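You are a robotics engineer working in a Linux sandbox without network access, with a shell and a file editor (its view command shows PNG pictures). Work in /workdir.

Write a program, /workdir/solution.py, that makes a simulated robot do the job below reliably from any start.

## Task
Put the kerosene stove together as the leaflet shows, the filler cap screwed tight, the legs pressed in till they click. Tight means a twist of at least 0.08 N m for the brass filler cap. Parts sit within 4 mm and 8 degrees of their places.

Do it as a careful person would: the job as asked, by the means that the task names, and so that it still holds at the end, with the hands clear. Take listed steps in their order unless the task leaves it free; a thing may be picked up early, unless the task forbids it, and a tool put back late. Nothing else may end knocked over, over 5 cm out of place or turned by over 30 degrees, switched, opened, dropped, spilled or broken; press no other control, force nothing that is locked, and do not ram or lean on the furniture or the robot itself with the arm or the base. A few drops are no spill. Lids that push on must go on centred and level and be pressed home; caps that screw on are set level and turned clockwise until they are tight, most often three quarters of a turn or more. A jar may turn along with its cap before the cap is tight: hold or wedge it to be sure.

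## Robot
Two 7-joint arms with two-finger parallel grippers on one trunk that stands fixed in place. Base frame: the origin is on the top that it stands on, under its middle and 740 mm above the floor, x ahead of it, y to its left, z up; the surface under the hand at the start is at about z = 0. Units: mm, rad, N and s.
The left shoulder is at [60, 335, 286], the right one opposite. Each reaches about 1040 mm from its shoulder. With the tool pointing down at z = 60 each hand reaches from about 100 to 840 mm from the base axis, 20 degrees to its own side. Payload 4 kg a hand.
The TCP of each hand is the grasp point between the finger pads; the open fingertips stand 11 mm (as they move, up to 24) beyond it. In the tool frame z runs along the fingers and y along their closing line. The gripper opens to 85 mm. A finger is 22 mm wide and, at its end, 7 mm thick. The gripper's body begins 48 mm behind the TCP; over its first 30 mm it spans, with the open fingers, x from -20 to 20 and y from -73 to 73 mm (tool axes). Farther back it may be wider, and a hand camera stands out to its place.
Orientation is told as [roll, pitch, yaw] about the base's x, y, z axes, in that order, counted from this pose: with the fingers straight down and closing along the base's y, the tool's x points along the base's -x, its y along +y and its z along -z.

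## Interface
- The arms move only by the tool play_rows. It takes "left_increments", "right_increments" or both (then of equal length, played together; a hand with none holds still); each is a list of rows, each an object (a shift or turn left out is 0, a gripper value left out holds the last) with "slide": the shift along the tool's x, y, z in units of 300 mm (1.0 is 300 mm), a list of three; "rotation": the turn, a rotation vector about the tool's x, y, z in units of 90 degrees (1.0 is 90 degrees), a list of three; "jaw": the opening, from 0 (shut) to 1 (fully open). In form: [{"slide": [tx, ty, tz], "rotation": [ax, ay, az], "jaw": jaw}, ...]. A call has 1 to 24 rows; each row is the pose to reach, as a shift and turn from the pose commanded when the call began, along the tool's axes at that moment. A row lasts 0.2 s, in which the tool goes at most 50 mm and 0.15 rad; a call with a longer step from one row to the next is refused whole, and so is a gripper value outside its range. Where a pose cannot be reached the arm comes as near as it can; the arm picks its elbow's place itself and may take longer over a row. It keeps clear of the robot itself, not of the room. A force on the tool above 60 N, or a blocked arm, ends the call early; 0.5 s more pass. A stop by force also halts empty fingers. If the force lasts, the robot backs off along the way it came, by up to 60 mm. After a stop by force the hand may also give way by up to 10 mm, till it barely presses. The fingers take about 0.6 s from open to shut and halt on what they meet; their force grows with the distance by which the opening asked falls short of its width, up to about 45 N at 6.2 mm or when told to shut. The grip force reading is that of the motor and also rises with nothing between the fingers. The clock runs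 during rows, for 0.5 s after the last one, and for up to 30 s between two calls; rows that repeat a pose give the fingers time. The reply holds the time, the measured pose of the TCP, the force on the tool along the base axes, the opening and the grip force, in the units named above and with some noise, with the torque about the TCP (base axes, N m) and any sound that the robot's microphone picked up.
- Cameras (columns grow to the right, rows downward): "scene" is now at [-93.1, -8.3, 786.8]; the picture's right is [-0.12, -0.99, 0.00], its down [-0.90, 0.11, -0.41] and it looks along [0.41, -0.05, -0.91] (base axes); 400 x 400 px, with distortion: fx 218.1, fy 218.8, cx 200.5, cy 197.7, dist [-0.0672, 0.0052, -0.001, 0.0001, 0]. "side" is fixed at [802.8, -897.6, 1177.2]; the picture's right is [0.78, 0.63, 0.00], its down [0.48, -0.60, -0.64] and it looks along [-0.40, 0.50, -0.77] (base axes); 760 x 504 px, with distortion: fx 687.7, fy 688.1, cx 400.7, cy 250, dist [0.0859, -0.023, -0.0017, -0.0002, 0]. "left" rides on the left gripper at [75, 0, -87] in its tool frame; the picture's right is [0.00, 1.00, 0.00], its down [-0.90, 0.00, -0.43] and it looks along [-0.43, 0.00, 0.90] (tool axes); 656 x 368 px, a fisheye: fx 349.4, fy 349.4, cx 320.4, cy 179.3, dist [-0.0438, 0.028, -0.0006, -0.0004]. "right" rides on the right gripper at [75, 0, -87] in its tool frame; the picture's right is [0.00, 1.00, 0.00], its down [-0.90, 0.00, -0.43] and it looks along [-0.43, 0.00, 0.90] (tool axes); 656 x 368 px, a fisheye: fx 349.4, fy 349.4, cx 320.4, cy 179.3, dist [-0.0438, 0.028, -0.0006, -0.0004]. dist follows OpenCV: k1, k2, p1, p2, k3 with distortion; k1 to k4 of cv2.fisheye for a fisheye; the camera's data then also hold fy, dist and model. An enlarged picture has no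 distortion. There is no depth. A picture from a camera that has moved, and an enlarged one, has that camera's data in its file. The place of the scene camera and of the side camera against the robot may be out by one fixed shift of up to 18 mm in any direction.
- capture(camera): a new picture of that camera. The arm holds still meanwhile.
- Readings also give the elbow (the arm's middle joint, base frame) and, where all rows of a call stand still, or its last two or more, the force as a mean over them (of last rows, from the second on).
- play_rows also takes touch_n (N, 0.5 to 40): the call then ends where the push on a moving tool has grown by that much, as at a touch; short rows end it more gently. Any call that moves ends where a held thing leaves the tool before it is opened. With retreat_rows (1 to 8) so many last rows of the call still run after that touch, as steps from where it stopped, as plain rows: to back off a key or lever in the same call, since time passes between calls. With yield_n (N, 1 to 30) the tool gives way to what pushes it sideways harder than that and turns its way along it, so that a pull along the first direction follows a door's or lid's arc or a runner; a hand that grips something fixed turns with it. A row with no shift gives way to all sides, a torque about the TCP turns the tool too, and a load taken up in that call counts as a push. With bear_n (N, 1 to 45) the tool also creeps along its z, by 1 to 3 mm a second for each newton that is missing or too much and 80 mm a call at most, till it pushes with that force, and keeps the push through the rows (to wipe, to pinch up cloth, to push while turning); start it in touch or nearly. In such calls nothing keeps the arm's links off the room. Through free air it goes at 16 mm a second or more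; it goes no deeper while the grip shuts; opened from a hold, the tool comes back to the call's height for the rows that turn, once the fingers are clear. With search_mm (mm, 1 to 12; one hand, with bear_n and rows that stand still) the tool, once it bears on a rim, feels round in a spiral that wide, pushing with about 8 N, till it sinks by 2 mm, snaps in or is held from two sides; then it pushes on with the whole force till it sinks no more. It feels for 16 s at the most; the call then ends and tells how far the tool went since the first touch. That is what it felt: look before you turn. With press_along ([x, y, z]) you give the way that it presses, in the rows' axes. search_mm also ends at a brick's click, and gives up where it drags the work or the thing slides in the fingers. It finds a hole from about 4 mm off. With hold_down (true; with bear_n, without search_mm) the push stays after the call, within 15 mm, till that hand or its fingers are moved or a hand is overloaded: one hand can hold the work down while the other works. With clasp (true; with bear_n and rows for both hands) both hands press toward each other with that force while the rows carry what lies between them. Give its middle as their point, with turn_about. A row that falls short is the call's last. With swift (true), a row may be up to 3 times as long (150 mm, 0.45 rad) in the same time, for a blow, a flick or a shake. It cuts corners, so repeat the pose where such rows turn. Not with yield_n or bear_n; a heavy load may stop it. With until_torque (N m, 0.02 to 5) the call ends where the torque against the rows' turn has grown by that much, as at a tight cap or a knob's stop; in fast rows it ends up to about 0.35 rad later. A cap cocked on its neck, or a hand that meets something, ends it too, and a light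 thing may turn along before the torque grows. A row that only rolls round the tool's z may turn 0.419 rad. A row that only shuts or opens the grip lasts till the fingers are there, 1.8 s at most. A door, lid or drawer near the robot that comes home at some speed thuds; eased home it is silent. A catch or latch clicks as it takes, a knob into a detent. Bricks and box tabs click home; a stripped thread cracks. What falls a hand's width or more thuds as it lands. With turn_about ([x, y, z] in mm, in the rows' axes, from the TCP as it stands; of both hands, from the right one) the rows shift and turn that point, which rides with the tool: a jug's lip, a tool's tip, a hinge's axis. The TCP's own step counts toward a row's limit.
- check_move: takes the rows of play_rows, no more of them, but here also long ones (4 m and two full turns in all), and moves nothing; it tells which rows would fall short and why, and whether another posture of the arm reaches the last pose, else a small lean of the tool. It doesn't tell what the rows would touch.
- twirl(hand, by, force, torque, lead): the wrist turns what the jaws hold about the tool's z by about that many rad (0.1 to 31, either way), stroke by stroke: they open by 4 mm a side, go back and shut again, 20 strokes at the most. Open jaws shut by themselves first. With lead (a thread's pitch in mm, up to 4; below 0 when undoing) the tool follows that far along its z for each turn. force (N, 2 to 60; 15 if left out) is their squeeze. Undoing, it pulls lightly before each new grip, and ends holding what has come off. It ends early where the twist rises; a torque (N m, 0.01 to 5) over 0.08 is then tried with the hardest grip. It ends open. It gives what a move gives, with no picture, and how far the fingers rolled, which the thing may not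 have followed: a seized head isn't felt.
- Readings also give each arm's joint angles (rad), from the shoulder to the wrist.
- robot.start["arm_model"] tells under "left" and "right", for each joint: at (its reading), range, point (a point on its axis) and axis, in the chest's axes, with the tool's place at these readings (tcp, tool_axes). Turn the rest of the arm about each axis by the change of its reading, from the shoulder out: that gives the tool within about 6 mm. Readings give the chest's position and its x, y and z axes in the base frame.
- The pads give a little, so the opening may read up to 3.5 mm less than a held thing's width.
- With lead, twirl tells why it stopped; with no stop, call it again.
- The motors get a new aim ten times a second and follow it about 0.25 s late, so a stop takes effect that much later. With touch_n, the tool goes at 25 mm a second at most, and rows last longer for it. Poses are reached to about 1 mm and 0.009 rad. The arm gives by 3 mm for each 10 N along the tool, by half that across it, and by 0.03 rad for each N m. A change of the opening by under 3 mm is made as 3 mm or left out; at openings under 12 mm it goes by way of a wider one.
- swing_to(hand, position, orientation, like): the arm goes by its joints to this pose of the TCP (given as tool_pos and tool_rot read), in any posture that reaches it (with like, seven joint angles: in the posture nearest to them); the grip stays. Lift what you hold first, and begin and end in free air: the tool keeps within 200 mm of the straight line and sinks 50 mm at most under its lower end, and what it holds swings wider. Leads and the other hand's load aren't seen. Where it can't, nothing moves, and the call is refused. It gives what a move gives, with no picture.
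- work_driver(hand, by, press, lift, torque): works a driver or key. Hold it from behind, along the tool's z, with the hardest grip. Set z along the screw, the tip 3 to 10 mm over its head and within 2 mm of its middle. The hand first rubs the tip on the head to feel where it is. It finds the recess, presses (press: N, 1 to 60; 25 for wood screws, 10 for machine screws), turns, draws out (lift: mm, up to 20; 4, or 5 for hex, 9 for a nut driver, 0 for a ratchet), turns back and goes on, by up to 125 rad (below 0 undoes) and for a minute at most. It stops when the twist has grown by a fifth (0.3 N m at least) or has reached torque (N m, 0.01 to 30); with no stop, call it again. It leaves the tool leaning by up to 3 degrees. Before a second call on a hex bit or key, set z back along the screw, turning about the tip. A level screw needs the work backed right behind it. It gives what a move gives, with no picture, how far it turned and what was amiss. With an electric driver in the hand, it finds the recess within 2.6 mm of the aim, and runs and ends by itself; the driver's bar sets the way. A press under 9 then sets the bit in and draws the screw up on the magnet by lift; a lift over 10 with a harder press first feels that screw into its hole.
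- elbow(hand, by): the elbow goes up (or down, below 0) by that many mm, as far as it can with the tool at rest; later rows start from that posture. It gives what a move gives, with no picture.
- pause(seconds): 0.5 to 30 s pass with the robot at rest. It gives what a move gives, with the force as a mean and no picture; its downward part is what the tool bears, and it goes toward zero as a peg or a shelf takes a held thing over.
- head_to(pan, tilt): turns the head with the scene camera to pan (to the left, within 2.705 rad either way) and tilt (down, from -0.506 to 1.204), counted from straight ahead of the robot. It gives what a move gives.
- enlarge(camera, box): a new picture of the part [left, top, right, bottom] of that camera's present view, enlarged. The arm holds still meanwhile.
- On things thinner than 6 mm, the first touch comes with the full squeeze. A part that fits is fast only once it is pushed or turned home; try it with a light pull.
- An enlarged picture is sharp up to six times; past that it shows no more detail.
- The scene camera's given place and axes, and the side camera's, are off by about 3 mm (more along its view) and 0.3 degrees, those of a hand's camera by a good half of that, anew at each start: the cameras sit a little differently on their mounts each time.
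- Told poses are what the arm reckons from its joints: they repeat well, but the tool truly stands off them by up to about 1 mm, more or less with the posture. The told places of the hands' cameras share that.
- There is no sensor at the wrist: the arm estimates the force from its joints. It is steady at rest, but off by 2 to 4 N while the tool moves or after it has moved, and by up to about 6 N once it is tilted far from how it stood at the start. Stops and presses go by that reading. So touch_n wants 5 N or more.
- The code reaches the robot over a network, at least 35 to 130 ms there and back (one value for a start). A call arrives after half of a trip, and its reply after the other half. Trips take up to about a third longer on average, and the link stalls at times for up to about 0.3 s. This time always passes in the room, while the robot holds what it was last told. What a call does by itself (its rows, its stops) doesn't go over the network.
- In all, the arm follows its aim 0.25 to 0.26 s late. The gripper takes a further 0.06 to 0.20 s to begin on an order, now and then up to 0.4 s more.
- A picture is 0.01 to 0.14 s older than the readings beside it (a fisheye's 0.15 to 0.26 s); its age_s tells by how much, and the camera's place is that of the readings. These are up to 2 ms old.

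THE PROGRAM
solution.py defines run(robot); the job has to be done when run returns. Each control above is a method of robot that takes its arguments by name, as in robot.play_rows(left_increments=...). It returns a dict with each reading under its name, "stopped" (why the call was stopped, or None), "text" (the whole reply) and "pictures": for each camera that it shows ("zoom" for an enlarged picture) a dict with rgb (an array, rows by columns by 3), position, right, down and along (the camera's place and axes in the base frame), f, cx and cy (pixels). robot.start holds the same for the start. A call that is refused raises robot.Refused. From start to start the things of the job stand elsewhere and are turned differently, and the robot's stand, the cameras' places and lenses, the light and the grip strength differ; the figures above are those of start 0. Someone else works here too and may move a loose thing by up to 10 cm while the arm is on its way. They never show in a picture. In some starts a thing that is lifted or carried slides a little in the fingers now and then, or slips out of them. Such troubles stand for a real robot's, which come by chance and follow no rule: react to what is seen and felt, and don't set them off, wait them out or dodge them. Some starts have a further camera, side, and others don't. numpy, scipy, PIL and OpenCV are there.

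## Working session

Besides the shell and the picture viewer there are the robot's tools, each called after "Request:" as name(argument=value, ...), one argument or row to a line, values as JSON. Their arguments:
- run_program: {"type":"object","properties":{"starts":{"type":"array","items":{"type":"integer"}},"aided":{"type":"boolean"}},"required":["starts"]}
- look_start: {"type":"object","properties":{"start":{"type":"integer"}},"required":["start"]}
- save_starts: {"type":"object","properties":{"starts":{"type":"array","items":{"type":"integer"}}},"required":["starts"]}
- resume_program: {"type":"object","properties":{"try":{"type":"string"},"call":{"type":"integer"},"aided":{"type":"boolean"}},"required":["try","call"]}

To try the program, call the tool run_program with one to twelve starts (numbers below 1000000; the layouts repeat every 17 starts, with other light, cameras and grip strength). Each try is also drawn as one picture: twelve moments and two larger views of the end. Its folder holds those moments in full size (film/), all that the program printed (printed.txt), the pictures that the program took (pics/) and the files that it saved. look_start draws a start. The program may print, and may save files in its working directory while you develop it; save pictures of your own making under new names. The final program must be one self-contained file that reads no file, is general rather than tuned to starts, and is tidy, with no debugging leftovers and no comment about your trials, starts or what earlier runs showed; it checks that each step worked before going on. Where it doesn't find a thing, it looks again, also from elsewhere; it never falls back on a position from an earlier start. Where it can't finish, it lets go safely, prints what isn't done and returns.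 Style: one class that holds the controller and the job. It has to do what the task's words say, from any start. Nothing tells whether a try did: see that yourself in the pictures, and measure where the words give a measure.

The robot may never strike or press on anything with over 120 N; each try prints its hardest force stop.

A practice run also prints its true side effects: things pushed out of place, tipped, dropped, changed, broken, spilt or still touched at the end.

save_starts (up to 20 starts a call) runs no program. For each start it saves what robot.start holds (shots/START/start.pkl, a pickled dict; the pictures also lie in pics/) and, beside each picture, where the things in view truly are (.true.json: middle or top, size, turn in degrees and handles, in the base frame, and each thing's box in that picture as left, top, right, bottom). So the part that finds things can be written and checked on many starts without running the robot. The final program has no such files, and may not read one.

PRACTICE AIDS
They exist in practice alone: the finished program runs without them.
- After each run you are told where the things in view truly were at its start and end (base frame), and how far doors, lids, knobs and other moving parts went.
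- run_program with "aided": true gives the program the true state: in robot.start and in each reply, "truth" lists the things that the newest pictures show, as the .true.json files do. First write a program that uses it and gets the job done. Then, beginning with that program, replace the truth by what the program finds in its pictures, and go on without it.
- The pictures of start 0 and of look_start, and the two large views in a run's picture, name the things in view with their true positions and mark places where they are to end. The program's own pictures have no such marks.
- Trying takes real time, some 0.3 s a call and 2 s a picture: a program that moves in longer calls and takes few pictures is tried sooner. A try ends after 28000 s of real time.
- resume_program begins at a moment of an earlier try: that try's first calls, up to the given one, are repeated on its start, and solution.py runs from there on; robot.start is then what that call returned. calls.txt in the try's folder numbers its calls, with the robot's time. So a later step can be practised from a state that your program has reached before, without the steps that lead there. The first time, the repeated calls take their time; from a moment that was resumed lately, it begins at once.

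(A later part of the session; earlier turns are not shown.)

```bash
cd /workdir/dev; wc -l src/*.py; cat src/a_geometry.py
```

```text
   417 src/a_geometry.py
   158 src/b_vision.py
   280 src/b_vision2.py
    76 src/c_arm.py
    58 src/d_grips.py
   482 src/e_class.py
   510 src/f_parts.py
  1981 total
"""Put the kerosene stove together as its leaflet shows.

The parts are found by fitting models of their shapes to the pictures of the hand cameras.
Grasps and paths are planned against the same models.  Units are mm, rad and N.
"""
from functools import lru_cache
from itertools import islice
from types import SimpleNamespace as Record

import cv2
import numpy as np
from scipy.ndimage import map_coordinates, uniform_filter
from scipy.spatial import cKDTree
from scipy.spatial.transform import Rotation

X, Y, Z = np.eye(3)
DOWN = np.diag([-1.0, 1.0, -1.0])
HANDS = ("left", "right")
OTHER = dict(zip(HANDS, HANDS[::-1]))
DEG = np.pi / 180
SURE = 0.2  # the merit from which a thing counts as found
FINEST = 0.22  # mm to a pixel; the models are no truer than that


# ---------------------------------------------------------------- poses

def turn(axis, angle):
    """The rotation about an axis by an angle, or one for each of many angles."""
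    angle = np.asarray(angle, float)
    matrices = Rotation.from_rotvec(angle.reshape(-1, 1) * axis).as_matrix()
    return matrices.reshape(angle.shape + (3, 3))


def frame(position=(0, 0, 0), rotation=np.eye(3)):
    """A pose as a 4 x 4 matrix, or a stack of them."""
    position, rotation = np.asarray(position, float), np.asarray(rotation, float)
    pose = np.zeros(np.broadcast_shapes(position.shape[:-1], rotation.shape[:-2]) + (4, 4))
    pose[..., :3, :3], pose[..., :3, 3], pose[..., 3, 3] = rotation, position, 1
    return pose


def inverse(pose):
    return np.linalg.inv(pose)


def carried(pose, points):
    """Points of a pose's frame, told in the frame around it."""
    points = np.asarray(points, float)
    if points.ndim == 1:
        return pose[..., :3, :3] @ points + pose[..., :3, 3]
    return points @ np.swapaxes(pose[..., :3, :3], -1, -2) + pose[..., None, :3, 3]


def shifted(pose, shift):
    return frame(shift) @ pose


def twisted(pose, twist, pivot):
    """A pose shifted by twist[:3] and turned about the pivot by the vector twist[3:]."""
    rotation = Rotation.from_rotvec(twist[..., 3:]).as_matrix()
    return frame(pivot + twist[..., :3] - rotation @ pivot, rotation) @ pose


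def angle_between(a, b):
    return np.arccos(np.clip(np.dot(a, b) / np.linalg.norm(a) / np.linalg.norm(b), -1, 1))


def unit(vector):
    return vector / np.linalg.norm(vector)


def polar(radius, angle, z=0.0):
    return np.array([radius * np.cos(angle), radius * np.sin(angle), z])


# ---------------------------------------------------------------- shapes

def solid(polygon, half=None, at=(0, 0, 0), yaw=0.0, cut=False, sharp=True):
    """A polygon in (x, z), turned about z or, with half, drawn out that far each way along y.

    A cut is taken out of the solids before it.  Only sharp solids have edges worth fitting.
    """
    polygon = np.array(polygon, float)
    outlines = [polygon] if half else [polygon, polygon * (-1, 1)]
    low, high = np.vstack(outlines).min(0), np.vstack(outlines).max(0)
    cell = max(0.2, (high - low).max() / 400)
    origin = low - 12
    columns, rows = np.ceil((high + 12 - origin) / cell).astype(int)
    mask = np.zeros((rows, columns), np.uint8)
    for outline in outlines:
        cv2.fillPoly(mask, [np.round((outline - origin) / cell * 16).astype(np.int32)], 1, shift=4)
    field = cell * (cv2.distanceTransform(1 - mask, cv2.DIST_L2, 5)
                    - np.maximum(cv2.distanceTransform(mask, cv2.DIST_L2, 5) - 1, 0))
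    depth = half or high[0]
    pose = frame(at, turn(Z, yaw))
    corners = [(x, y, z) for x in (low[0], high[0]) for y in (-depth, depth) for z in (low[1], high[1])]
    return Record(polygon=polygon, half=half, pose=pose, back=inverse(pose), cut=cut, sharp=sharp,
                  field=field, origin=origin, cell=cell, corners=carried(pose, corners))


def box(x, y, z, **more):
    return solid([(x[0], z[0]), (x[1], z[0]), (x[1], z[1]), (x[0], z[1])], half=y, **more)


def tube(inner, outer, bottom, top, **more):
    return solid([(inner, bottom), (outer, bottom), (outer, top), (inner, top)], **more)


def solid_distance(part, points):
    x, y, z = np.moveaxis(carried(part.back, points), -1, 0)
    u = ((x if part.half else np.hypot(x, y)) - part.origin[0]) / part.cell
    v = (z - part.origin[1]) / part.cell
    column = np.clip(u + 0.5, 0, part.field.shape[1] - 1).astype(int)
    row = np.clip(v + 0.5, 0, part.field.shape[0] - 1).astype(int)
    beyond = np.maximum(np.hypot(u - column, v - row) - 1, 0) * part.cell
    flat = part.field[row, column] + beyond
    if not part.half:
        return flat
    side = np.abs(y) - part.half
    return np.where((flat > 0) & (side > 0), np.hypot(flat, side), np.maximum(flat, side))


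def distance(model, points):
    """How far points of a model's frame lie outside it; below zero inside."""
    result = np.full(len(points), np.inf)
    for part in model.solids:
        found = solid_distance(part, points)
        result = np.maximum(result, -found) if part.cut else np.minimum(result, found)
    return result


def skin(model, spacing):
    """For each solid of a model, points about that far apart on its surface."""
    patches = []
    for part in model.solids:
        if part.cut:
            continue
        lines = []
        for a, b in zip(part.polygon, np.roll(part.polygon, -1, 0)):
            for x, z in np.linspace(a, b, int(np.linalg.norm(b - a) / spacing) + 1, endpoint=False):
                if part.half:
                    across = np.linspace(-part.half, part.half, int(2 * part.half / spacing) + 2)
                    line = [(x, y, z) for y in across]
                else:
                    around = np.linspace(0, 2 * np.pi, int(2 * np.pi * x / spacing) + 4, endpoint=False)
                    line = [polar(x, angle, z) for angle in around]
                lines += line
        patches.append(carried(part.pose, lines))
    return patches


def shape(solids, colours=(), fold=0):
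    """A model made of solids.  fold tells how often it repeats in a turn about z; 0 is round."""
    corners = np.vstack([part.corners for part in solids if not part.cut])
    low, high = corners.min(0), corners.max(0)
    model = Record(solids=solids, colours=colours, fold=fold, low=low, high=high,
                   centre=(low + high) / 2, size=(high - low).max(), radius=np.linalg.norm(high - low) / 2)
    model.patches = skin(model, max(4.0, model.size / 20))
    model.skin = np.vstack(model.patches)
    if colours:
        rim = 4 + model.size / 20
        points = np.random.default_rng(0).uniform(low - 2 * rim, high + 2 * rim, (20000, 3))
        away = distance(model, points)
        model.core = points[away < 0][:60]
        model.halo = points[(away > rim) & (away < 2 * rim) & (points[:, 2] > 0)][:60]
    return model


def joined(members, colours=(), fold=1):
    """One model for several, each given with its pose."""
    solids = [Record(**{**vars(part), "pose": pose @ part.pose, "back": inverse(pose @ part.pose),
                        "corners": carried(pose, part.corners)})
              for model, pose in members for part in model.solids]
    return shape(solids, colours, fold)


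def resting(model, rotation):
    """The pose of a model that is turned so and set on the table."""
    return frame(-Z * (model.skin @ rotation.T)[:, 2].min(), rotation)


def spins(model):
    """The turns about its z that leave a model as it is."""
    return frame(rotation=turn(Z, np.linspace(0, 2 * np.pi, model.fold or 24, endpoint=False)))


def sole(model):
    """Points on the underside of a model."""
    points = model.skin[model.skin[:, 2] < 1.6]
    return points[::len(points) // 40 + 1]


def outline(model, eye, spacing):
    """Points on the edges and contours of a model as seen from the eye, and their directions."""
    points, directions = [], []
    for part in model.solids:
        if not part.sharp:
            continue
        lines, arcs = [], []
        ex, ey, ez = carried(part.back, eye)
        for (x0, z0), (x1, z1) in zip(part.polygon, np.roll(part.polygon, -1, 0)):
            if part.half:
                h = part.half
                lines += [((x0, -h, z0), (x0, h, z0)), ((x0, h, z0), (x1, h, z1)), ((x0, -h, z0), (x1, -h, z1))]
                continue
            if x0 > 0:
                count = int(np.clip(2 * np.pi * x0 / spacing, 16, 72))
                angle = np.linspace(0, 2 * np.pi, count, endpoint=False)
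                c, s = np.cos(angle), np.sin(angle)
                arcs.append((np.stack([x0 * c, x0 * s, z0 + 0 * c], 1), np.stack([-s, c, 0 * c], 1)))
            if abs(z1 - z0) > 3 and x0 > 0:
                cosine = (x0 + (x1 - x0) * (ez - z0) / (z1 - z0)) / (np.hypot(ex, ey) + 1e-6)
                for sign in (1, -1) if abs(cosine) < 1 else ():
                    angle = np.arctan2(ey, ex) + sign * np.arccos(cosine)
                    lines.append((polar(x0, angle, z0), polar(x1, angle, z1)))
        for a, b in np.array(lines).reshape(-1, 2, 3):
            length = np.linalg.norm(b - a)
            count = int(min(length / spacing + 0.5, 40))
            along = (np.arange(count)[:, None] + 1) / (count + 1)
            arcs.append((a + along * (b - a), np.tile((b - a) / length, (count, 1))))
        points += [carried(part.pose, p) for p, _ in arcs]
        directions += [d @ part.pose[:3, :3].T for _, d in arcs]
    return np.vstack(points), np.vstack(directions)


def hidden(points, eye, things):
    """Which points one of the things hides from the eye."""
    result = np.zeros(len(points), bool)
    for thing in things:
        model, back = thing.model, inverse(thing.pose)
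        start = carried(back, points)
        ray = carried(back, eye) - start
        length = np.linalg.norm(ray, axis=1)
        ray = ray / length[:, None] + 1e-9
        bounds = np.stack([(model.low - start) / ray, (model.high - start) / ray])
        gone, end = np.maximum(bounds.min(0).max(1), 0.5), np.minimum(bounds.max(0).min(1), length - 25)
        active = np.flatnonzero((gone < end) & ~result)
        while len(active):
            away = distance(model, start[active] + gone[active, None] * ray[active])
            result[active[away < -0.35]] = True
            gone[active] += np.maximum(0.8 * away, 1.0)
            active = active[(away >= -0.35) & (gone[active] < end[active])]
    return result


def box_distance(model, points):
    """A quick lower bound of how far points of a model's frame lie outside it."""
    x, y, z = (np.abs(points - model.centre) - (model.high - model.centre)).T
    return np.maximum(np.maximum(x, y), z)


def gaps(points, things, reach):
    """For each point, the distance to the table or the nearest thing, counted up to reach."""
    result = np.minimum(points[:, 2], reach)
    for thing in things:
        local = carried(inverse(thing.pose), points)
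        near = box_distance(thing.model, local) < result
        result[near] = np.minimum(result[near], distance(thing.model, local[near]))
    return result


def gap(points, things, radius=0.0, reach=60.0):
    """The least distance from balls at the points to the things, counted up to reach."""
    radius = np.broadcast_to(radius, points.shape[:-1]).ravel()
    points, least = points.reshape(-1, 3), reach
    low, high = points.min(0) - radius.max(), points.max(0) + radius.max()
    for thing in things:
        centre = middle(thing)
        if np.linalg.norm(centre - np.clip(centre, low, high)) < thing.model.radius + max(least, 0):
            local = carried(inverse(thing.pose), points)
            near = box_distance(thing.model, local) - radius < least
            if near.any():
                least = min(least, (distance(thing.model, local[near]) - radius[near]).min())
    return least


# ---------------------------------------------------------------- the stove and the robot

WICK_SEATS = [polar(34, (30 + 60 * k) * DEG, 50) for k in range(6)]
LEG_SEATS = [polar(75, 120 * k * DEG, 52) for k in range(3)]
NECK = polar(86, np.pi, 62)
TRAY_FLOOR = 79.0
POCKETS = [frame(polar(70.7, (60 + 120 * k) * DEG, 6), turn(Z, (60 + 120 * k) * DEG)) for k in range(3)]

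# The wicks and the legs come standing in the holes of wooden blocks.
HOLES = {"wick": [(x, y, 4) for x in (-40, 0, 40) for y in (-20, 20)], "leg": [(x, 0, 6) for x in (-45, 0, 45)]}

MODELS = {
    "tank": shape(
        [solid([(0, 0), (105, 0), (105, 46), (101, 50), (0, 50)], sharp=False),
         solid([(0, 75), (53, 75), (53, 87), (47.8, 87), (47.8, 79), (20.2, 79), (20.2, 84), (18, 87), (0, 87)]),
         solid([(0, 50), (9, 50), (9, 60.8), (8, 62), (6.2, 62), (0, 62)], at=NECK * (1, 1, 0))]
        + [tube(4.3, 6.5, 50, 89, at=seat * (1, 1, 0)) for seat in WICK_SEATS]
        + [tube(4.3, 9, 50, 64, at=seat * (1, 1, 0)) for seat in LEG_SEATS],
        ("green", "pale", "dark"), fold=1),
    "leaflet": shape([solid([(-97, 0), (97, 0), (55, 262)], half=210)], ("pale",), fold=1),
    "ring": shape(
        [solid([(52, 0), (92, 0), (92, 14), (89, 14), (89, 6), (52, 6)])]
        + [box((-14.7, 14.7), 8, (0, 9), at=p[:3, 3], yaw=np.arctan2(p[1, 3], p[0, 3])) for p in POCKETS]
        + [box((-11.85, 11.85), 5.15, (0, 9), at=p[:3, 3], yaw=np.arctan2(p[1, 3], p[0, 3]), cut=True) for p in POCKETS]
        + [tube(0, 4.85, 0, 6, at=seat * (1, 1, 0), cut=True) for seat in LEG_SEATS],
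        ("green", "pale"), fold=3),
    "wick block": shape(
        [box((-57, 57), 37, (0, 28))] + [tube(0, 4.3, 0, 24, at=hole, cut=True) for hole in HOLES["wick"]], ("yellow",), fold=2),
    "leg block": shape(
        [box((-62, 62), 17, (0, 17.5))] + [tube(0, 4.3, 0, 11.5, at=hole, cut=True) for hole in HOLES["leg"]], ("yellow",), fold=2),
    "wide tube": shape([tube(42.8, 47, 0, 88)], ("steel",)),
    "narrow tube": shape([tube(21, 24, 0, 80)], ("steel",)),
    "spreader": shape(
        [solid([(0, 0), (19, 0), (20.3, 1.5), (20.3, 7), (25, 7), (25, 10), (8, 10), (8, 23.3), (6.5, 25), (0, 25)])],
        ("yellow",)),
    "cap": shape([solid([(0, 12), (10.5, 12), (10.5, 0), (13.25, 0), (13.25, 18), (0, 18)])], ("yellow",)),
    "rest": shape(
        [solid([(-9.8, 0), (9.8, 0), (11, 1.2), (11, 26.4), (7.4, 30), (-11, 30), (-32, 30), (-32, 25.2),
                (-11, 16.4), (-11, 1.2)], half=4.45)], ("dark",), fold=1),
    "leg": shape(
        [solid([(0, 0), (2.8, 0), (3.8, 1.5), (3.8, 12), (9, 12), (9, 19.7), (6.5, 19.7), (6.5, 124), (3.8, 124),
                (3.8, 131), (2, 136), (0, 136)])], ("dark",)),
    "wick": shape([solid([(0, 0), (3, 0), (3.9, 1.5), (3.9, 56), (3, 58), (0, 58)])], ("pale",)),
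}

REVERSIBLE = ("wick", "narrow tube", "wide tube")

# The tilts about y, in degrees, at which a part can come to rest on the table, the handiest first.
TILTS = {"cap": (0, 90, 180), "wick": (90,), "leg": (91.3,), "narrow tube": (0, 90), "wide tube": (0, 90),
         "spreader": (0, 139, 180), "ring": (0,), "rest": (0, -48.8, 90, 180)}
STANCES = {kind: [resting(MODELS[kind], turn(Y, tilt * DEG)) for tilt in tilts] for kind, tilts in TILTS.items()}
STANCES["rest"][3:3] = [resting(MODELS["rest"], turn(X, side * DEG)) for side in (90, -90)]
STANDING_UP = [kind for kind, tilts in TILTS.items() if tilts[0] == 0]

# The leaflet's steps: the part, what takes it, its place there, and how deep it goes in.
STEPS = ([("cap", "tank", frame(NECK - 6 * Z), 6)]
         + [("wick", "tank", frame(seat), 39) for seat in WICK_SEATS]
         + [("narrow tube", "tank", frame(TRAY_FLOOR * Z), 8), ("spreader", "narrow tube", frame(73 * Z), 7),
            ("wide tube", "tank", frame(TRAY_FLOOR * Z), 8)]
         + [("leg", "tank", frame(seat), 12) for seat in LEG_SEATS]
         + [("ring", "leg", frame(176 * Z), 12)]
         + [("rest", "ring", pocket, 9) for pocket in POCKETS])

MAST = Record(kind="mast", pose=frame(), model=shape(
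    [tube(0, 52, 0, 85), box((-115, 75), 30, (85, 125)),
     solid([(-22, 105), (22, 105), (-128, 800), (-172, 800)], half=22)]))

LINKS = [shape([tube(0, radius, -30, length + 40)])
         for radius, length in ((50, 286), (54, 421), (50, 314), (45, 150))]


def new_thing(kind, pose=np.eye(4), block=None):
    """A thing on the table.  It is fitted once it is on the stove, and strayed if it lies on or against others."""
    return Record(kind=kind, model=MODELS[kind], pose=pose, origin=pose, block=block, fitted=kind == "tank",
                  strayed=False, doubts=0, relaid=0)


def middle(thing):
    return carried(thing.pose, thing.model.centre)


def surface(thing):
    return carried(thing.pose, thing.model.skin)


def crown(thing):
    """The point just over a thing's middle."""
    return np.append(middle(thing)[:2], surface(thing)[:, 2].max() + 3)


def group(members):
    """One thing that stands for several which keep their places against the first."""
    first = members[0]
    places = [inverse(first.pose) @ member.pose for member in members]
    colours = tuple({colour for member in members for colour in member.model.colours})
    model = joined([(m.model, place) for m, place in zip(members, places)], colours) if members[1:] else first.model
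    return Record(kind=first.kind, model=model, pose=first.pose, members=members, places=places,
                  stances=[np.eye(4)], tried=[])


def stand(kind):
    """A block with all its pins."""
    block = new_thing(kind + " block")
    return group([block] + [new_thing(kind, frame(hole), block) for hole in HOLES[kind]])


def upended(thing):
    """The pose of a thing with its ends swapped."""
    return thing.pose @ frame(2 * thing.model.centre, turn(X, np.pi))


def is_at(thing, seat, slack=3.0):
    """Whether a thing is within so many mm, and twice as many degrees, of a seat."""
    miss = middle(thing) - carried(seat, thing.model.centre)
    askew = angle_between(thing.pose[:3, 2], seat[:3, 2])
    if thing.model.fold:
        askew = Rotation.from_matrix((inverse(seat @ spins(thing.model)) @ thing.pose)[:, :3, :3]).magnitude().min()
    return max(np.linalg.norm(miss[:2]), abs(miss[2]), askew / DEG / 2) < slack


def finger_reach(opening):
    """How far the fingertips stand beyond the TCP at an opening."""
    return np.sqrt(57.0 ** 2 - ((opening - 11) / 2) ** 2) - 32.2


@lru_cache
def hand_model(opening):
    """The gripper with its camera, in the tool frame."""
    tip, inner = finger_reach(opening), opening / 2
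    solids = [box((-42, 42), 21, (-100, -48), yaw=np.pi / 2), tube(0, 39, -200, -100),
              box((-56, -31), 18, (-120, -82)), box((37, 100), 15, (-125, -80)), box((30, 81), 46, (-168, -135))]
    for yaw in (np.pi / 2, -np.pi / 2):
        link = [(inner, tip - 38), (inner + 15, tip - 38), (inner + 32, tip - 46),
                (68 + inner / 7, tip - 95), (38, -100), (inner / 3 + 5, -60)]
        solids += [box((inner, inner + 7), 11, (tip - 38, tip), yaw=yaw),
                   box((inner + 7, inner + 14), 8, (tip - 38, tip - 7), yaw=yaw),
                   solid(link, half=17, yaw=yaw)]
    model = shape(solids)
    fingers = np.vstack(skin(model, 3.0))
    model.skin = np.vstack([fingers[fingers[:, 2] > tip - 40], model.skin[model.skin[:, 2] <= tip - 40]])
    return model
```

```bash
cd /workdir/dev; cat src/b_vision.py src/b_vision2.py
```

```text
# ---------------------------------------------------------------- pictures

def project(view, points):
    """The pixels at which a view shows points of the base frame."""
    x, y, z = np.moveaxis((points - view.pose[:3, 3]) @ view.pose[:3, :3], -1, 0)
    if view.fisheye is None:
        scale = 1 / np.maximum(z, 1.0)
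    else:
        radius = np.hypot(x, y) + 1e-9
        angle = np.arctan2(radius, z)
        scale = angle * np.polyval([*view.fisheye[::-1], 1], np.minimum(angle, 1.3) ** 2) / radius
    return np.stack([view.f * scale * x + view.centre[0], view.f * scale * y + view.centre[1]], -1)


def within(view, pixels, margin=3):
    return ((pixels >= margin) & (pixels < np.array(view.rgb.shape[1::-1]) - 1 - margin)).all(-1)


def lookup(image, pixels, layer=Ellipsis):
    column = np.clip(pixels[..., 0] + 0.5, 0, image.shape[-1] - 1).astype(int)
    row = np.clip(pixels[..., 1] + 0.5, 0, image.shape[-2] - 1).astype(int)
    return image[layer, row, column]


def pixel_size(view, point):
    return np.linalg.norm(point - view.pose[:3, 3]) / view.f


def tones(view):
    """The picture with its shadows lifted, so that edges count alike in light and shade."""
    if "tones" not in view.cache:
        lifted = np.sqrt(view.rgb.astype(np.float32) + 6)
        view.cache["tones"] = lifted * (11 / np.median(lifted))
    return view.cache["tones"]


def edge_layers(view, shrink):
    """For eight directions, how clearly an edge runs across them at each pixel of the shrunk picture."""
    if shrink not in view.cache:
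        image = cv2.GaussianBlur(tones(view), (0, 0), 0.7 * shrink)[::shrink, ::shrink]
        dx, dy = (cv2.Sobel(image, cv2.CV_32F, *order) / 8 for order in ((1, 0), (0, 1)))
        angles = np.arange(8, dtype=np.float32) * np.pi / 8
        slopes = np.stack([np.linalg.norm(dx * np.cos(a) + dy * np.sin(a), axis=2) for a in angles])
        clear = np.maximum(slopes - np.roll(slopes, 4, 0) - np.median(slopes), 0)
        view.cache[shrink] = clear / (clear + 0.35)
    return view.cache[shrink]


def visible_outline(view, thing, others, pixels_apart):
    """The points and directions, in the thing's frame, of those of its edges that a view shows."""
    eye = view.pose[:3, 3]
    spacing = pixels_apart * pixel_size(view, carried(thing.pose, thing.model.centre))
    points, directions = outline(thing.model, carried(inverse(thing.pose), eye), spacing)
    placed = carried(thing.pose, points)
    shown = within(view, project(view, placed))
    shown[shown] = ~hidden(placed[shown], eye, [thing, *view.robot, *others])
    return points[shown], directions[shown]


def edge_normals(view, points, directions):
    pixels = project(view, points)
    along = project(view, points + 0.1 * directions) - pixels
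    along /= np.linalg.norm(along, axis=-1, keepdims=True) + 1e-12
    return pixels, along[..., ::-1] * (1, -1)


def match_edges(view, thing, others, window):
    """Pair the thing's edges with the picture's.

    Gives the model's points, each one's miss in pixels, how that changes as the point moves,
    and how far the pairing can be trusted.
    """
    points, directions = visible_outline(view, thing, others, 5)
    points, directions = carried(thing.pose, points), directions @ thing.pose[:3, :3].T
    pixels, normals = edge_normals(view, points, directions)
    if "slopes" not in view.cache:
        image = cv2.GaussianBlur(tones(view), (0, 0), 0.9)
        slopes = np.stack([cv2.Sobel(image, cv2.CV_32F, *order) / 8 for order in ((1, 0), (0, 1))])
        view.cache["slopes"] = np.moveaxis(slopes, -1, 1), np.median(np.linalg.norm(slopes, axis=-1))
    slopes, grain = view.cache["slopes"]
    steps = np.arange(-window - 0.5, window + 0.6, 0.25)
    probes = (pixels[:, None] + steps[:, None] * normals[:, None]).T[::-1]
    dx, dy = (np.stack([map_coordinates(c, probes, order=1, mode="nearest") for c in slope]) for slope in slopes)
    across = np.linalg.norm(dx * normals[:, 0] + dy * normals[:, 1], axis=0)
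    along = np.linalg.norm(dy * normals[:, 0] - dx * normals[:, 1], axis=0)
    clear = np.maximum(across - 1.5 * along - grain, 0)
    clear = clear / (clear + 0.15)
    clear[1:-1] *= (across[1:-1] >= across[:-2]) & (across[1:-1] >= across[2:])
    clear[[0, -1]] = 0
    best = (clear * np.exp(-0.5 * (steps[:, None] / window) ** 2)).argmax(0)
    change = np.stack([((project(view, points + 0.1 * axis) - pixels) * normals).sum(1) for axis in (X, Y, Z)], 1)
    return points, steps[best], change / 0.1, clear[best, np.arange(len(best))]


def solve_robustly(slopes, misses, trust, offset, softness):
    """The step, in units of each parameter's spread, that best takes up the misses."""
    step = np.zeros(slopes.shape[1])
    for _ in range(6):
        weight = 0.3 * trust / (1 + ((misses - slopes @ step) / softness) ** 2)
        normal = slopes.T @ (weight[:, None] * slopes) + np.eye(len(step))
        step = np.linalg.solve(normal, slopes.T @ (weight * misses) - offset)
    return step


def align(views, thing, others, freedom):
    """Move the thing, within the freedom's twists, to where its edges roughly meet those of the views."""
    random = np.random.default_rng(0)
    pivot, start = carried(thing.pose, thing.model.centre), thing.pose
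    reach = np.max(np.linalg.norm(freedom[:, :3], axis=1) + np.linalg.norm(freedom[:, 3:], axis=1) * thing.model.size / 2)
    edges = [visible_outline(view, thing, others, 8) for view in views]
    best, spread = np.zeros((1, len(freedom))), 1.0
    while True:
        tries = best[random.integers(len(best), size=150 * len(freedom))]
        tries = np.vstack([best, tries + spread * random.uniform(-1, 1, tries.shape)])
        poses = twisted(start, tries @ freedom, pivot)
        score, finest = -0.01 * (tries ** 2).sum(1), True
        for view, (points, directions) in zip(views, edges):
            if len(points) < 8:
                continue
            sizes = np.array([spread * reach / 6, thing.model.size / 30]) / pixel_size(view, pivot)
            shrink = int(2 ** np.floor(np.log2(np.clip(sizes.min(), 1, 8))))
            finest &= sizes[0] < 0.4
            keep = random.permutation(len(points))[:250]
            pixels, normals = edge_normals(view, carried(poses, points[keep]),
                                           directions[keep] @ np.swapaxes(poses[:, :3, :3], 1, 2))
            layer = np.round(np.arctan2(normals[..., 1], normals[..., 0]) * 8 / np.pi).astype(int) % 8
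            found = lookup(edge_layers(view, shrink), pixels / shrink, layer) * within(view, pixels)
            score += found.mean(1) / len(views)
        order = np.argsort(-score)
        best, spread = tries[order[:8]], spread / 2
        if finest:
            thing.pose = poses[order[0]]
            return


def refine(views, thing, others, freedom):
    """Settle the thing on the edges near its own.  Gives the share of its edges that the views bear out."""
    pivot, offset = carried(thing.pose, thing.model.centre), np.zeros(len(freedom))
    for window in (3.0, 2.0, 1.5):
        points, misses, change, trust = map(np.concatenate, zip(*(match_edges(v, thing, others, window) for v in views)))
        if len(points) < 12:
            return 0.0
        slopes = np.hstack([change, np.cross(points - pivot, change)]) @ freedom.T
        step = solve_robustly(slopes, misses, trust, offset, window / 3)
        thing.pose, offset = twisted(thing.pose, step @ freedom, pivot), offset + step
    return float(np.mean(trust * np.exp(-0.5 * (misses - slopes @ step) ** 2)))


def fit(views, thing, others, freedom):
    align(views, thing, others, freedom)
    return refine(views, thing, others, freedom)


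def freedom_of(shifts=(), turns=()):
    """Twists for a fit: each shift and each turn is a vector as long as it may be large."""
    return np.array([[*v, 0, 0, 0] for v in shifts] + [[0, 0, 0, *v] for v in turns], float)


# ---------------------------------------------------------------- finding things

def ramp(value, zero, one):
    return np.clip((value - zero) / (one - zero), 0, 1)


def table_pixels(rgb):
    """Where a picture shows the pink table top."""
    red, green, blue = np.moveaxis(np.log(cv2.GaussianBlur(rgb, (0, 0), 1.0).astype(np.float32) + 4), -1, 0)
    return (red - green > 0.2) & (red - green < 0.7) & (green - blue < 0.7 * (red - green)) & (green > blue - 0.15) & (red > 4.2)


def colour_share(view, colours):
    """How much each pixel has one of the named colours, judged against the table's."""
    if "colours" not in view.cache:
        logs = np.log(cv2.GaussianBlur(view.rgb, (0, 0), 0.6).astype(np.float32) + 4)
        table = table_pixels(view.rgb)
        reference = np.median(logs[table], axis=0) if table.mean() > 0.02 else np.log([180, 128, 118])
        red, green, blue = np.moveaxis(logs - reference, -1, 0)
        yellow, greenish = ramp(green - blue, 0.15, 0.3) * ramp(red - green, -0.6, -0.45), ramp(red - green, -0.45, -0.65)
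        plain = ramp(red - green, -0.08, -0.18) * (1 - greenish) * ramp(green - blue, 0.4, 0.25)
        view.cache["colours"] = {
            "yellow": yellow, "green": greenish, "pale": plain * ramp(green, -0.7, -0.4),
            "dark": ramp(red, -0.4, -0.75) * (1 - greenish * ramp(green, -1.0, -0.6)) * ramp(green - blue, 0.5, 0.35),
            "steel": np.maximum(plain, ramp(red, -0.15, -0.35)) * (1 - yellow) * (1 - greenish)}
    return np.max([view.cache["colours"][name] for name in colours], axis=0)


def uncovered(view, things):
    """A mask of the pixels that show neither the robot nor one of the things."""
    mask = np.ones(view.rgb.shape[:2], np.uint8)
    for thing in [*view.robot, *things]:
        for patch in thing.model.patches:
            points = carried(thing.pose, patch)
            points = points[(points - view.pose[:3, 3]) @ view.pose[:3, 2] > 30]
            if len(points) > 2:
                cv2.fillConvexPoly(mask, cv2.convexHull(np.clip(project(view, points), -4000, 4000).astype(np.int32)), 0)
    return cv2.erode(mask, np.ones((3, 3), np.uint8)).astype(np.float32)


def colour_match(model, poses, views, masks, shares, samples):
    """For each pose, how well the views show a model's colours on it and others around it."""
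    score = np.zeros(len(poses))
    for points, weight in ((model.core, 1.0), (model.halo, -0.7)):
        placed, hits, seen = carried(poses, points[:samples]), 0.0, 0.2 * samples
        for view, share, mask in zip(views, shares, masks):
            pixels = project(view, placed)
            shown = within(view, pixels)
            hits, seen = hits + (lookup(share, pixels) * shown).sum(1), seen + (lookup(mask, pixels) * shown).sum(1)
        score += weight * hits / seen
    return score


def likely_poses(model, stance, views, masks, shares, area):
    """The few places and turns in an area where the colours best match a model in a stance."""
    step = max(4.0, model.size / 14)
    spots = grid(area, step)
    middles, promising = spots + Z * carried(stance, model.centre)[2], np.zeros(len(spots), bool)
    reach = step + max(distance(model, model.centre[None])[0], 0)
    for view, share in zip(views, shares):
        pixels = project(view, middles)
        away = cv2.distanceTransform((share < 0.6).astype(np.uint8), cv2.DIST_L2, 3)
        promising |= within(view, pixels) & (lookup(away, pixels) * np.linalg.norm(middles - view.pose[:3, 3], axis=1) / view.f < reach)
    fold = model.fold if abs(stance[2, 2]) > 0.99 else 1
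    yaws = np.arange(0, 2 * np.pi / fold, 15 * DEG) if fold else np.zeros(1)
    centred = shifted(stance, -carried(stance, model.centre) * (1, 1, 0))
    poses = (frame(spots[promising, None], turn(Z, yaws)) @ centred).reshape(-1, 4, 4)
    poses = poses[(outside(area, carried(poses, model.core[:10])) < 10).all(1)]
    for samples, keep in ((10, 2000), (60, None)):
        score = colour_match(model, poses, views, masks, shares, samples)
        order = np.argsort(-score)[:keep]
        poses, score = poses[order], score[order]
    found = []
    while len(found) < 5 and len(score) and score[0] > 0.2:
        found.append(poses[0])
        centres = carried(poses, model.centre)
        alike = (poses[:, :3, :3] * poses[0, :3, :3]).sum((1, 2)) > 1 + 2 * np.cos(25 * DEG)
        apart = (np.linalg.norm(centres - centres[0], axis=1) > min(model.size / 2, 3 * step)) | ~alike
        poses, score = poses[apart], score[apart]
    return found


def outside(area, points):
    """How far points lie outside a convex area whose corners run anticlockwise; below zero inside."""
    sides = np.roll(area, -1, 0) - area
    normals = sides[:, ::-1] * (1, -1) / np.linalg.norm(sides, axis=1, keepdims=True)
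    return (points[..., :2] @ normals.T - (area * normals).sum(1)).max(-1)


def grid(area, step):
    """Points that far apart all over an area of the table."""
    (left, front), (right, back) = area.min(0), area.max(0)
    spots = np.stack(np.meshgrid(np.arange(left, right, step), np.arange(front, back, step), 0.0), -1).reshape(-1, 3)
    return spots[outside(area, spots) < 0]


def square(middle, half):
    return middle[:2] + half * np.array([(-1, -1), (1, -1), (1, 1), (-1, 1)])


def clarity(view, points, things):
    """How well a view shows each of the points, from 0 to 1."""
    eye = view.pose[:3, 3]
    shown = within(view, project(view, points), 15)
    shown[shown] = ~hidden(points[shown], eye, [*view.robot, *things])
    covered = np.array([gap(point, things, reach=1) < 0 for point in points])
    return np.maximum(shown * ramp(np.linalg.norm(points - eye, axis=1), 800, 550), covered)


def on_table(thing, shift, yaw):
    """The freedom of a thing that rests on a level surface."""
    round_from_above = thing.model.fold == 0 and abs(thing.pose[2, 2]) > 0.99
    return freedom_of([shift * X, shift * Y], [] if round_from_above else [yaw * Z])


def table_outline(picture):
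    """The corners of the table top, from a picture of the scene camera."""
    mask = cv2.morphologyEx(table_pixels(picture["rgb"]).astype(np.uint8), cv2.MORPH_OPEN, np.ones((5, 5), np.uint8))
    _, labels, stats, _ = cv2.connectedComponentsWithStats(mask)
    sizes = stats[:, cv2.CC_STAT_AREA] * (np.arange(len(stats)) > 0)
    pixels = np.argwhere((sizes > 0.1 * sizes.max())[labels])[:, None, ::-1].astype(float)
    lens = np.array([[picture["f"], 0, picture["cx"]], [0, picture.get("fy", picture["f"]), picture["cy"]], [0, 0, 1]])
    slopes = cv2.undistortPoints(pixels, lens, picture.get("dist"))[:, 0]
    rays = slopes @ np.stack([picture["right"], picture["down"]]) + picture["along"]
    rays = rays[rays[:, 2] < -0.3]
    points = picture["position"] - rays * picture["position"][2] / rays[:, 2:]
    corners = cv2.boxPoints(cv2.minAreaRect(points[:, :2].astype(np.float32)))
    return cv2.convexHull(corners, clockwise=False)[:, 0].astype(float)


def elbow_room(table):
    """The area over which the arms may move: the table and a rim, but for wedges at its corners, where walls may come close."""
    corners = []
    for before, corner, after in zip(np.roll(table, 1, 0), table, np.roll(table, -1, 0)):
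        coming, going = unit(corner - before), unit(after - corner)
        corners += [corner - 200 * going - 290 * coming, corner, corner + 200 * coming + 290 * going]
    return np.array(corners)


def camera_pose(picture):
    axes = np.stack([picture["right"], picture["down"], picture["along"]], 1)
    return frame(picture["position"], Rotation.from_matrix(axes).as_matrix())


def search(sought, views, known, area, guesses=()):
    """The places in an area of the table where the views may show a thing, the likeliest first, with their merits."""
    model, found, poses = sought.model, [], list(guesses)
    masks = [uncovered(view, known) for view in views]
    shares = [colour_share(view, model.colours) * mask for view, mask in zip(views, masks)]
    for stance in sought.stances:
        poses += likely_poses(model, stance, views, masks, shares, area)
    for pose in poses:
        thing = Record(model=model, pose=pose)
        shown = np.array([core_shown(view, mask, thing) for view, mask in zip(views, masks)])
        showing, thing.shown = [view for view, row in zip(views, shown) if row.mean() > 0.25], shown.any(0).mean()
        if thing.shown > 0.5 and showing:
            freedom = np.vstack([on_table(thing, max(4, model.size / 10), 12 * DEG), freedom_of([3 * Z])])
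            thing.support = fit(showing, thing, known, freedom)
            thing.merit = thing.support * colour_match(model, thing.pose[None], views, masks, shares, 60)[0]
            thing.pose = shifted(thing.pose, Z * (pose[2, 3] - thing.pose[2, 3]))
            if gap(carried(thing.pose, model.core), [MAST, *known]) > -2:
                found.append(thing)
    return sorted(found, key=lambda thing: -thing.merit)


def colour_volume(model, views, known, centre, radius):
    """Cells in the space over a part of the table that tell how well the views bear out a model's colours there.

    A cell is near 1 where all views that can see it show those colours, near -1 where they do not,
    and lower still inside the known things.
    """
    cell, reach = max(3.0, model.size / 24), radius + model.size
    top = max(surface(thing)[:, 2].max() for thing in known) if known else 0.0
    axes = [np.arange(-reach, reach, cell) + centre[0], np.arange(-reach, reach, cell) + centre[1],
            np.arange(-model.size, top + 1.5 * model.size, cell)]
    points = np.stack(np.meshgrid(*axes, indexing="ij"), -1).reshape(-1, 3)
    room = gaps(points, known, 0.7 * model.size)
    values = np.where(room < -cell / 2, -3.0, -1.0).astype(np.float32)
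    near = (room >= -cell / 2) & (room < 0.7 * model.size) & (np.linalg.norm((points - centre)[:, :2], axis=1) < radius)
    votes, weights = 0.0, 0.7
    for view in views:
        pixels = project(view, points[near])
        shown = within(view, pixels) * lookup(uncovered(view, []), pixels)
        shown[shown > 0] = ~hidden(points[near][shown > 0], view.pose[:3, 3], known)
        share = lookup(colour_share(view, model.colours), pixels)
        votes, weights = votes + shown * (3 * share - 2), weights + shown
    values[near] = np.maximum(votes / weights, -1)
    return Record(values=values.reshape([len(axis) for axis in axes]), origin=points[0], cell=cell, points=points)


def attitudes(model):
    """Rotations that cover, some 15 degrees apart, all the ways in which a model can be turned."""
    count = 220 if model.fold == 0 else 120
    tilts, headings = np.arccos(np.linspace(1, -1, count)), np.arange(count) * np.pi * (3 - np.sqrt(5))
    rolls = np.arange(0, 2 * np.pi / model.fold, 2 * np.pi / min(model.size / 2.4, 60)) if model.fold else np.zeros(1)
    return ((turn(Z, headings) @ turn(Y, tilts))[:, None] @ turn(Z, rolls)).reshape(-1, 3, 3)


def likely_anywhere(model, volume, count):
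    """The poses, at any height and tilt, at which a model best fills the cells that have its colours."""
    values, strides = volume.values.ravel(), np.array(volume.values.strides) // volume.values.itemsize
    nearness = uniform_filter(np.maximum(volume.values, 0) ** 2, int(0.7 * model.size / volume.cell) | 1).ravel()
    spots = np.argsort(-nearness)[:30000]
    rotations, rows = attitudes(model), []
    for number, rotation in enumerate(rotations):
        core, halo = (np.round((points - model.centre) @ rotation.T / volume.cell).astype(int) @ strides
                      for points in (model.core, model.halo))
        kept = spots[np.argpartition(-values.take(spots + core[:12, None], mode="clip").sum(0), 400)[:400]]
        score = (values.take(kept + core[:, None], mode="clip").mean(0)
                 - np.maximum(values.take(kept + halo[:, None], mode="clip"), 0).mean(0))
        rows += [(score[best], kept[best], number) for best in np.argsort(-score)[:40]]
    _, spots, numbers = np.array(sorted(rows, reverse=True)).T.astype(int)
    centres, rotations, found = volume.points[spots], rotations[numbers], []
    while len(found) < count and len(centres):
        found.append(frame(centres[0] - rotations[0] @ model.centre, rotations[0]))
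        alike = (rotations * rotations[0]).sum((1, 2)) > 1 + 2 * np.cos(30 * DEG)
        if model.fold == 0:
            alike = rotations[:, :, 2] @ rotations[0, :, 2] > np.cos(25 * DEG)
        apart = (np.linalg.norm(centres - centres[0], axis=1) > 2.5 * volume.cell) | ~alike
        centres, rotations = centres[apart], rotations[apart]
    return found


def search_anywhere(model, views, known, centre, radius, guesses=()):
    """The likeliest pose of a thing that may lie on or against the known ones near a place, with its merit."""
    known = [thing for thing in known if np.linalg.norm((surface(thing) - centre)[:, :2], axis=1).min() < radius + 60]
    volume, found = colour_volume(model, views, known, centre, radius), []
    for pose in [*guesses, *likely_anywhere(model, volume, 30)]:
        thing = Record(model=model, pose=pose)
        for size in (1.0, 0.4):
            turns = 0.2 * size * thing.pose[:3, :3].T[:3 if model.fold else 2]
            support = fit(views, thing, known, freedom_of(1.3 * size * volume.cell * np.eye(3), turns))
            if support < 0.2:
                break
        cells = (carried(thing.pose, model.core) - volume.origin) / volume.cell
        colour = np.maximum(map_coordinates(volume.values, cells.T, order=0, cval=-1), -1).mean()
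        afloat = gaps(surface(thing), known, 20).min() - 3
        shown = np.mean([~hidden(surface(thing), view.pose[:3, 3], known) for view in views])
        thing.merit = support * ramp(colour, -0.8, 0.4) * ramp(afloat, 6, 0) * ramp(shown, 0.05, 0.25)
        found.append(thing)
    return max(found, key=lambda thing: thing.merit)


def register(view, things, others):
    """Take up the small error in a view's pose by fitting things that are known.  Gives the fit's support."""
    seen = group(things)
    support = fit([view], seen, others, freedom_of([3 * X, 3 * Y, 2 * Z], [0.01 * Z]))
    if support > 0.25:
        view.pose = things[0].pose @ inverse(seen.pose) @ view.pose
    return support


def core_shown(view, mask, thing):
    pixels = project(view, carried(thing.pose, thing.model.core))
    return within(view, pixels) * lookup(mask, pixels)


def hand_eye(sights, others, pose):
    """The pose of a thing and the camera's shift on its mount that agree best with several views.

    Each sight is a view and the thing as fitted to that view alone.
    """
    own = freedom_of([10 * X, 10 * Y, 0.6 * Z], [0.002 * X, 0.002 * Y, 0.1 * Z])
    mount = freedom_of([2 * X, 2 * Y, 3 * Z], [0.003 * X, 0.003 * Y, 0.003 * Z])
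    equations = []
    for view, seen in sights:
        points, misses, change, trust = match_edges(view, seen, others, 2.0)
        points_now = carried(pose @ inverse(seen.pose), points)
        misses = misses + ((points - points_now) * change).sum(1)
        eye, axes = view.pose[:3, 3], view.pose[:3, :3]
        slopes = np.hstack([np.hstack([change, np.cross(points - pose[:3, 3], change)]) @ own.T,
                            -np.hstack([change @ axes, np.cross(points - eye, change) @ axes]) @ mount.T])
        equations.append((slopes, misses, trust))
    slopes, misses, trust = map(np.concatenate, zip(*equations))
    step = np.zeros(12)
    for softness in (30.0, 3.0, 0.7):
        step += solve_robustly(slopes, misses - slopes @ step, trust, step, softness)
    return twisted(pose, step[:6] @ own, pose[:3, 3]), twisted(np.eye(4), step[6:] @ mount, np.zeros(3))
```

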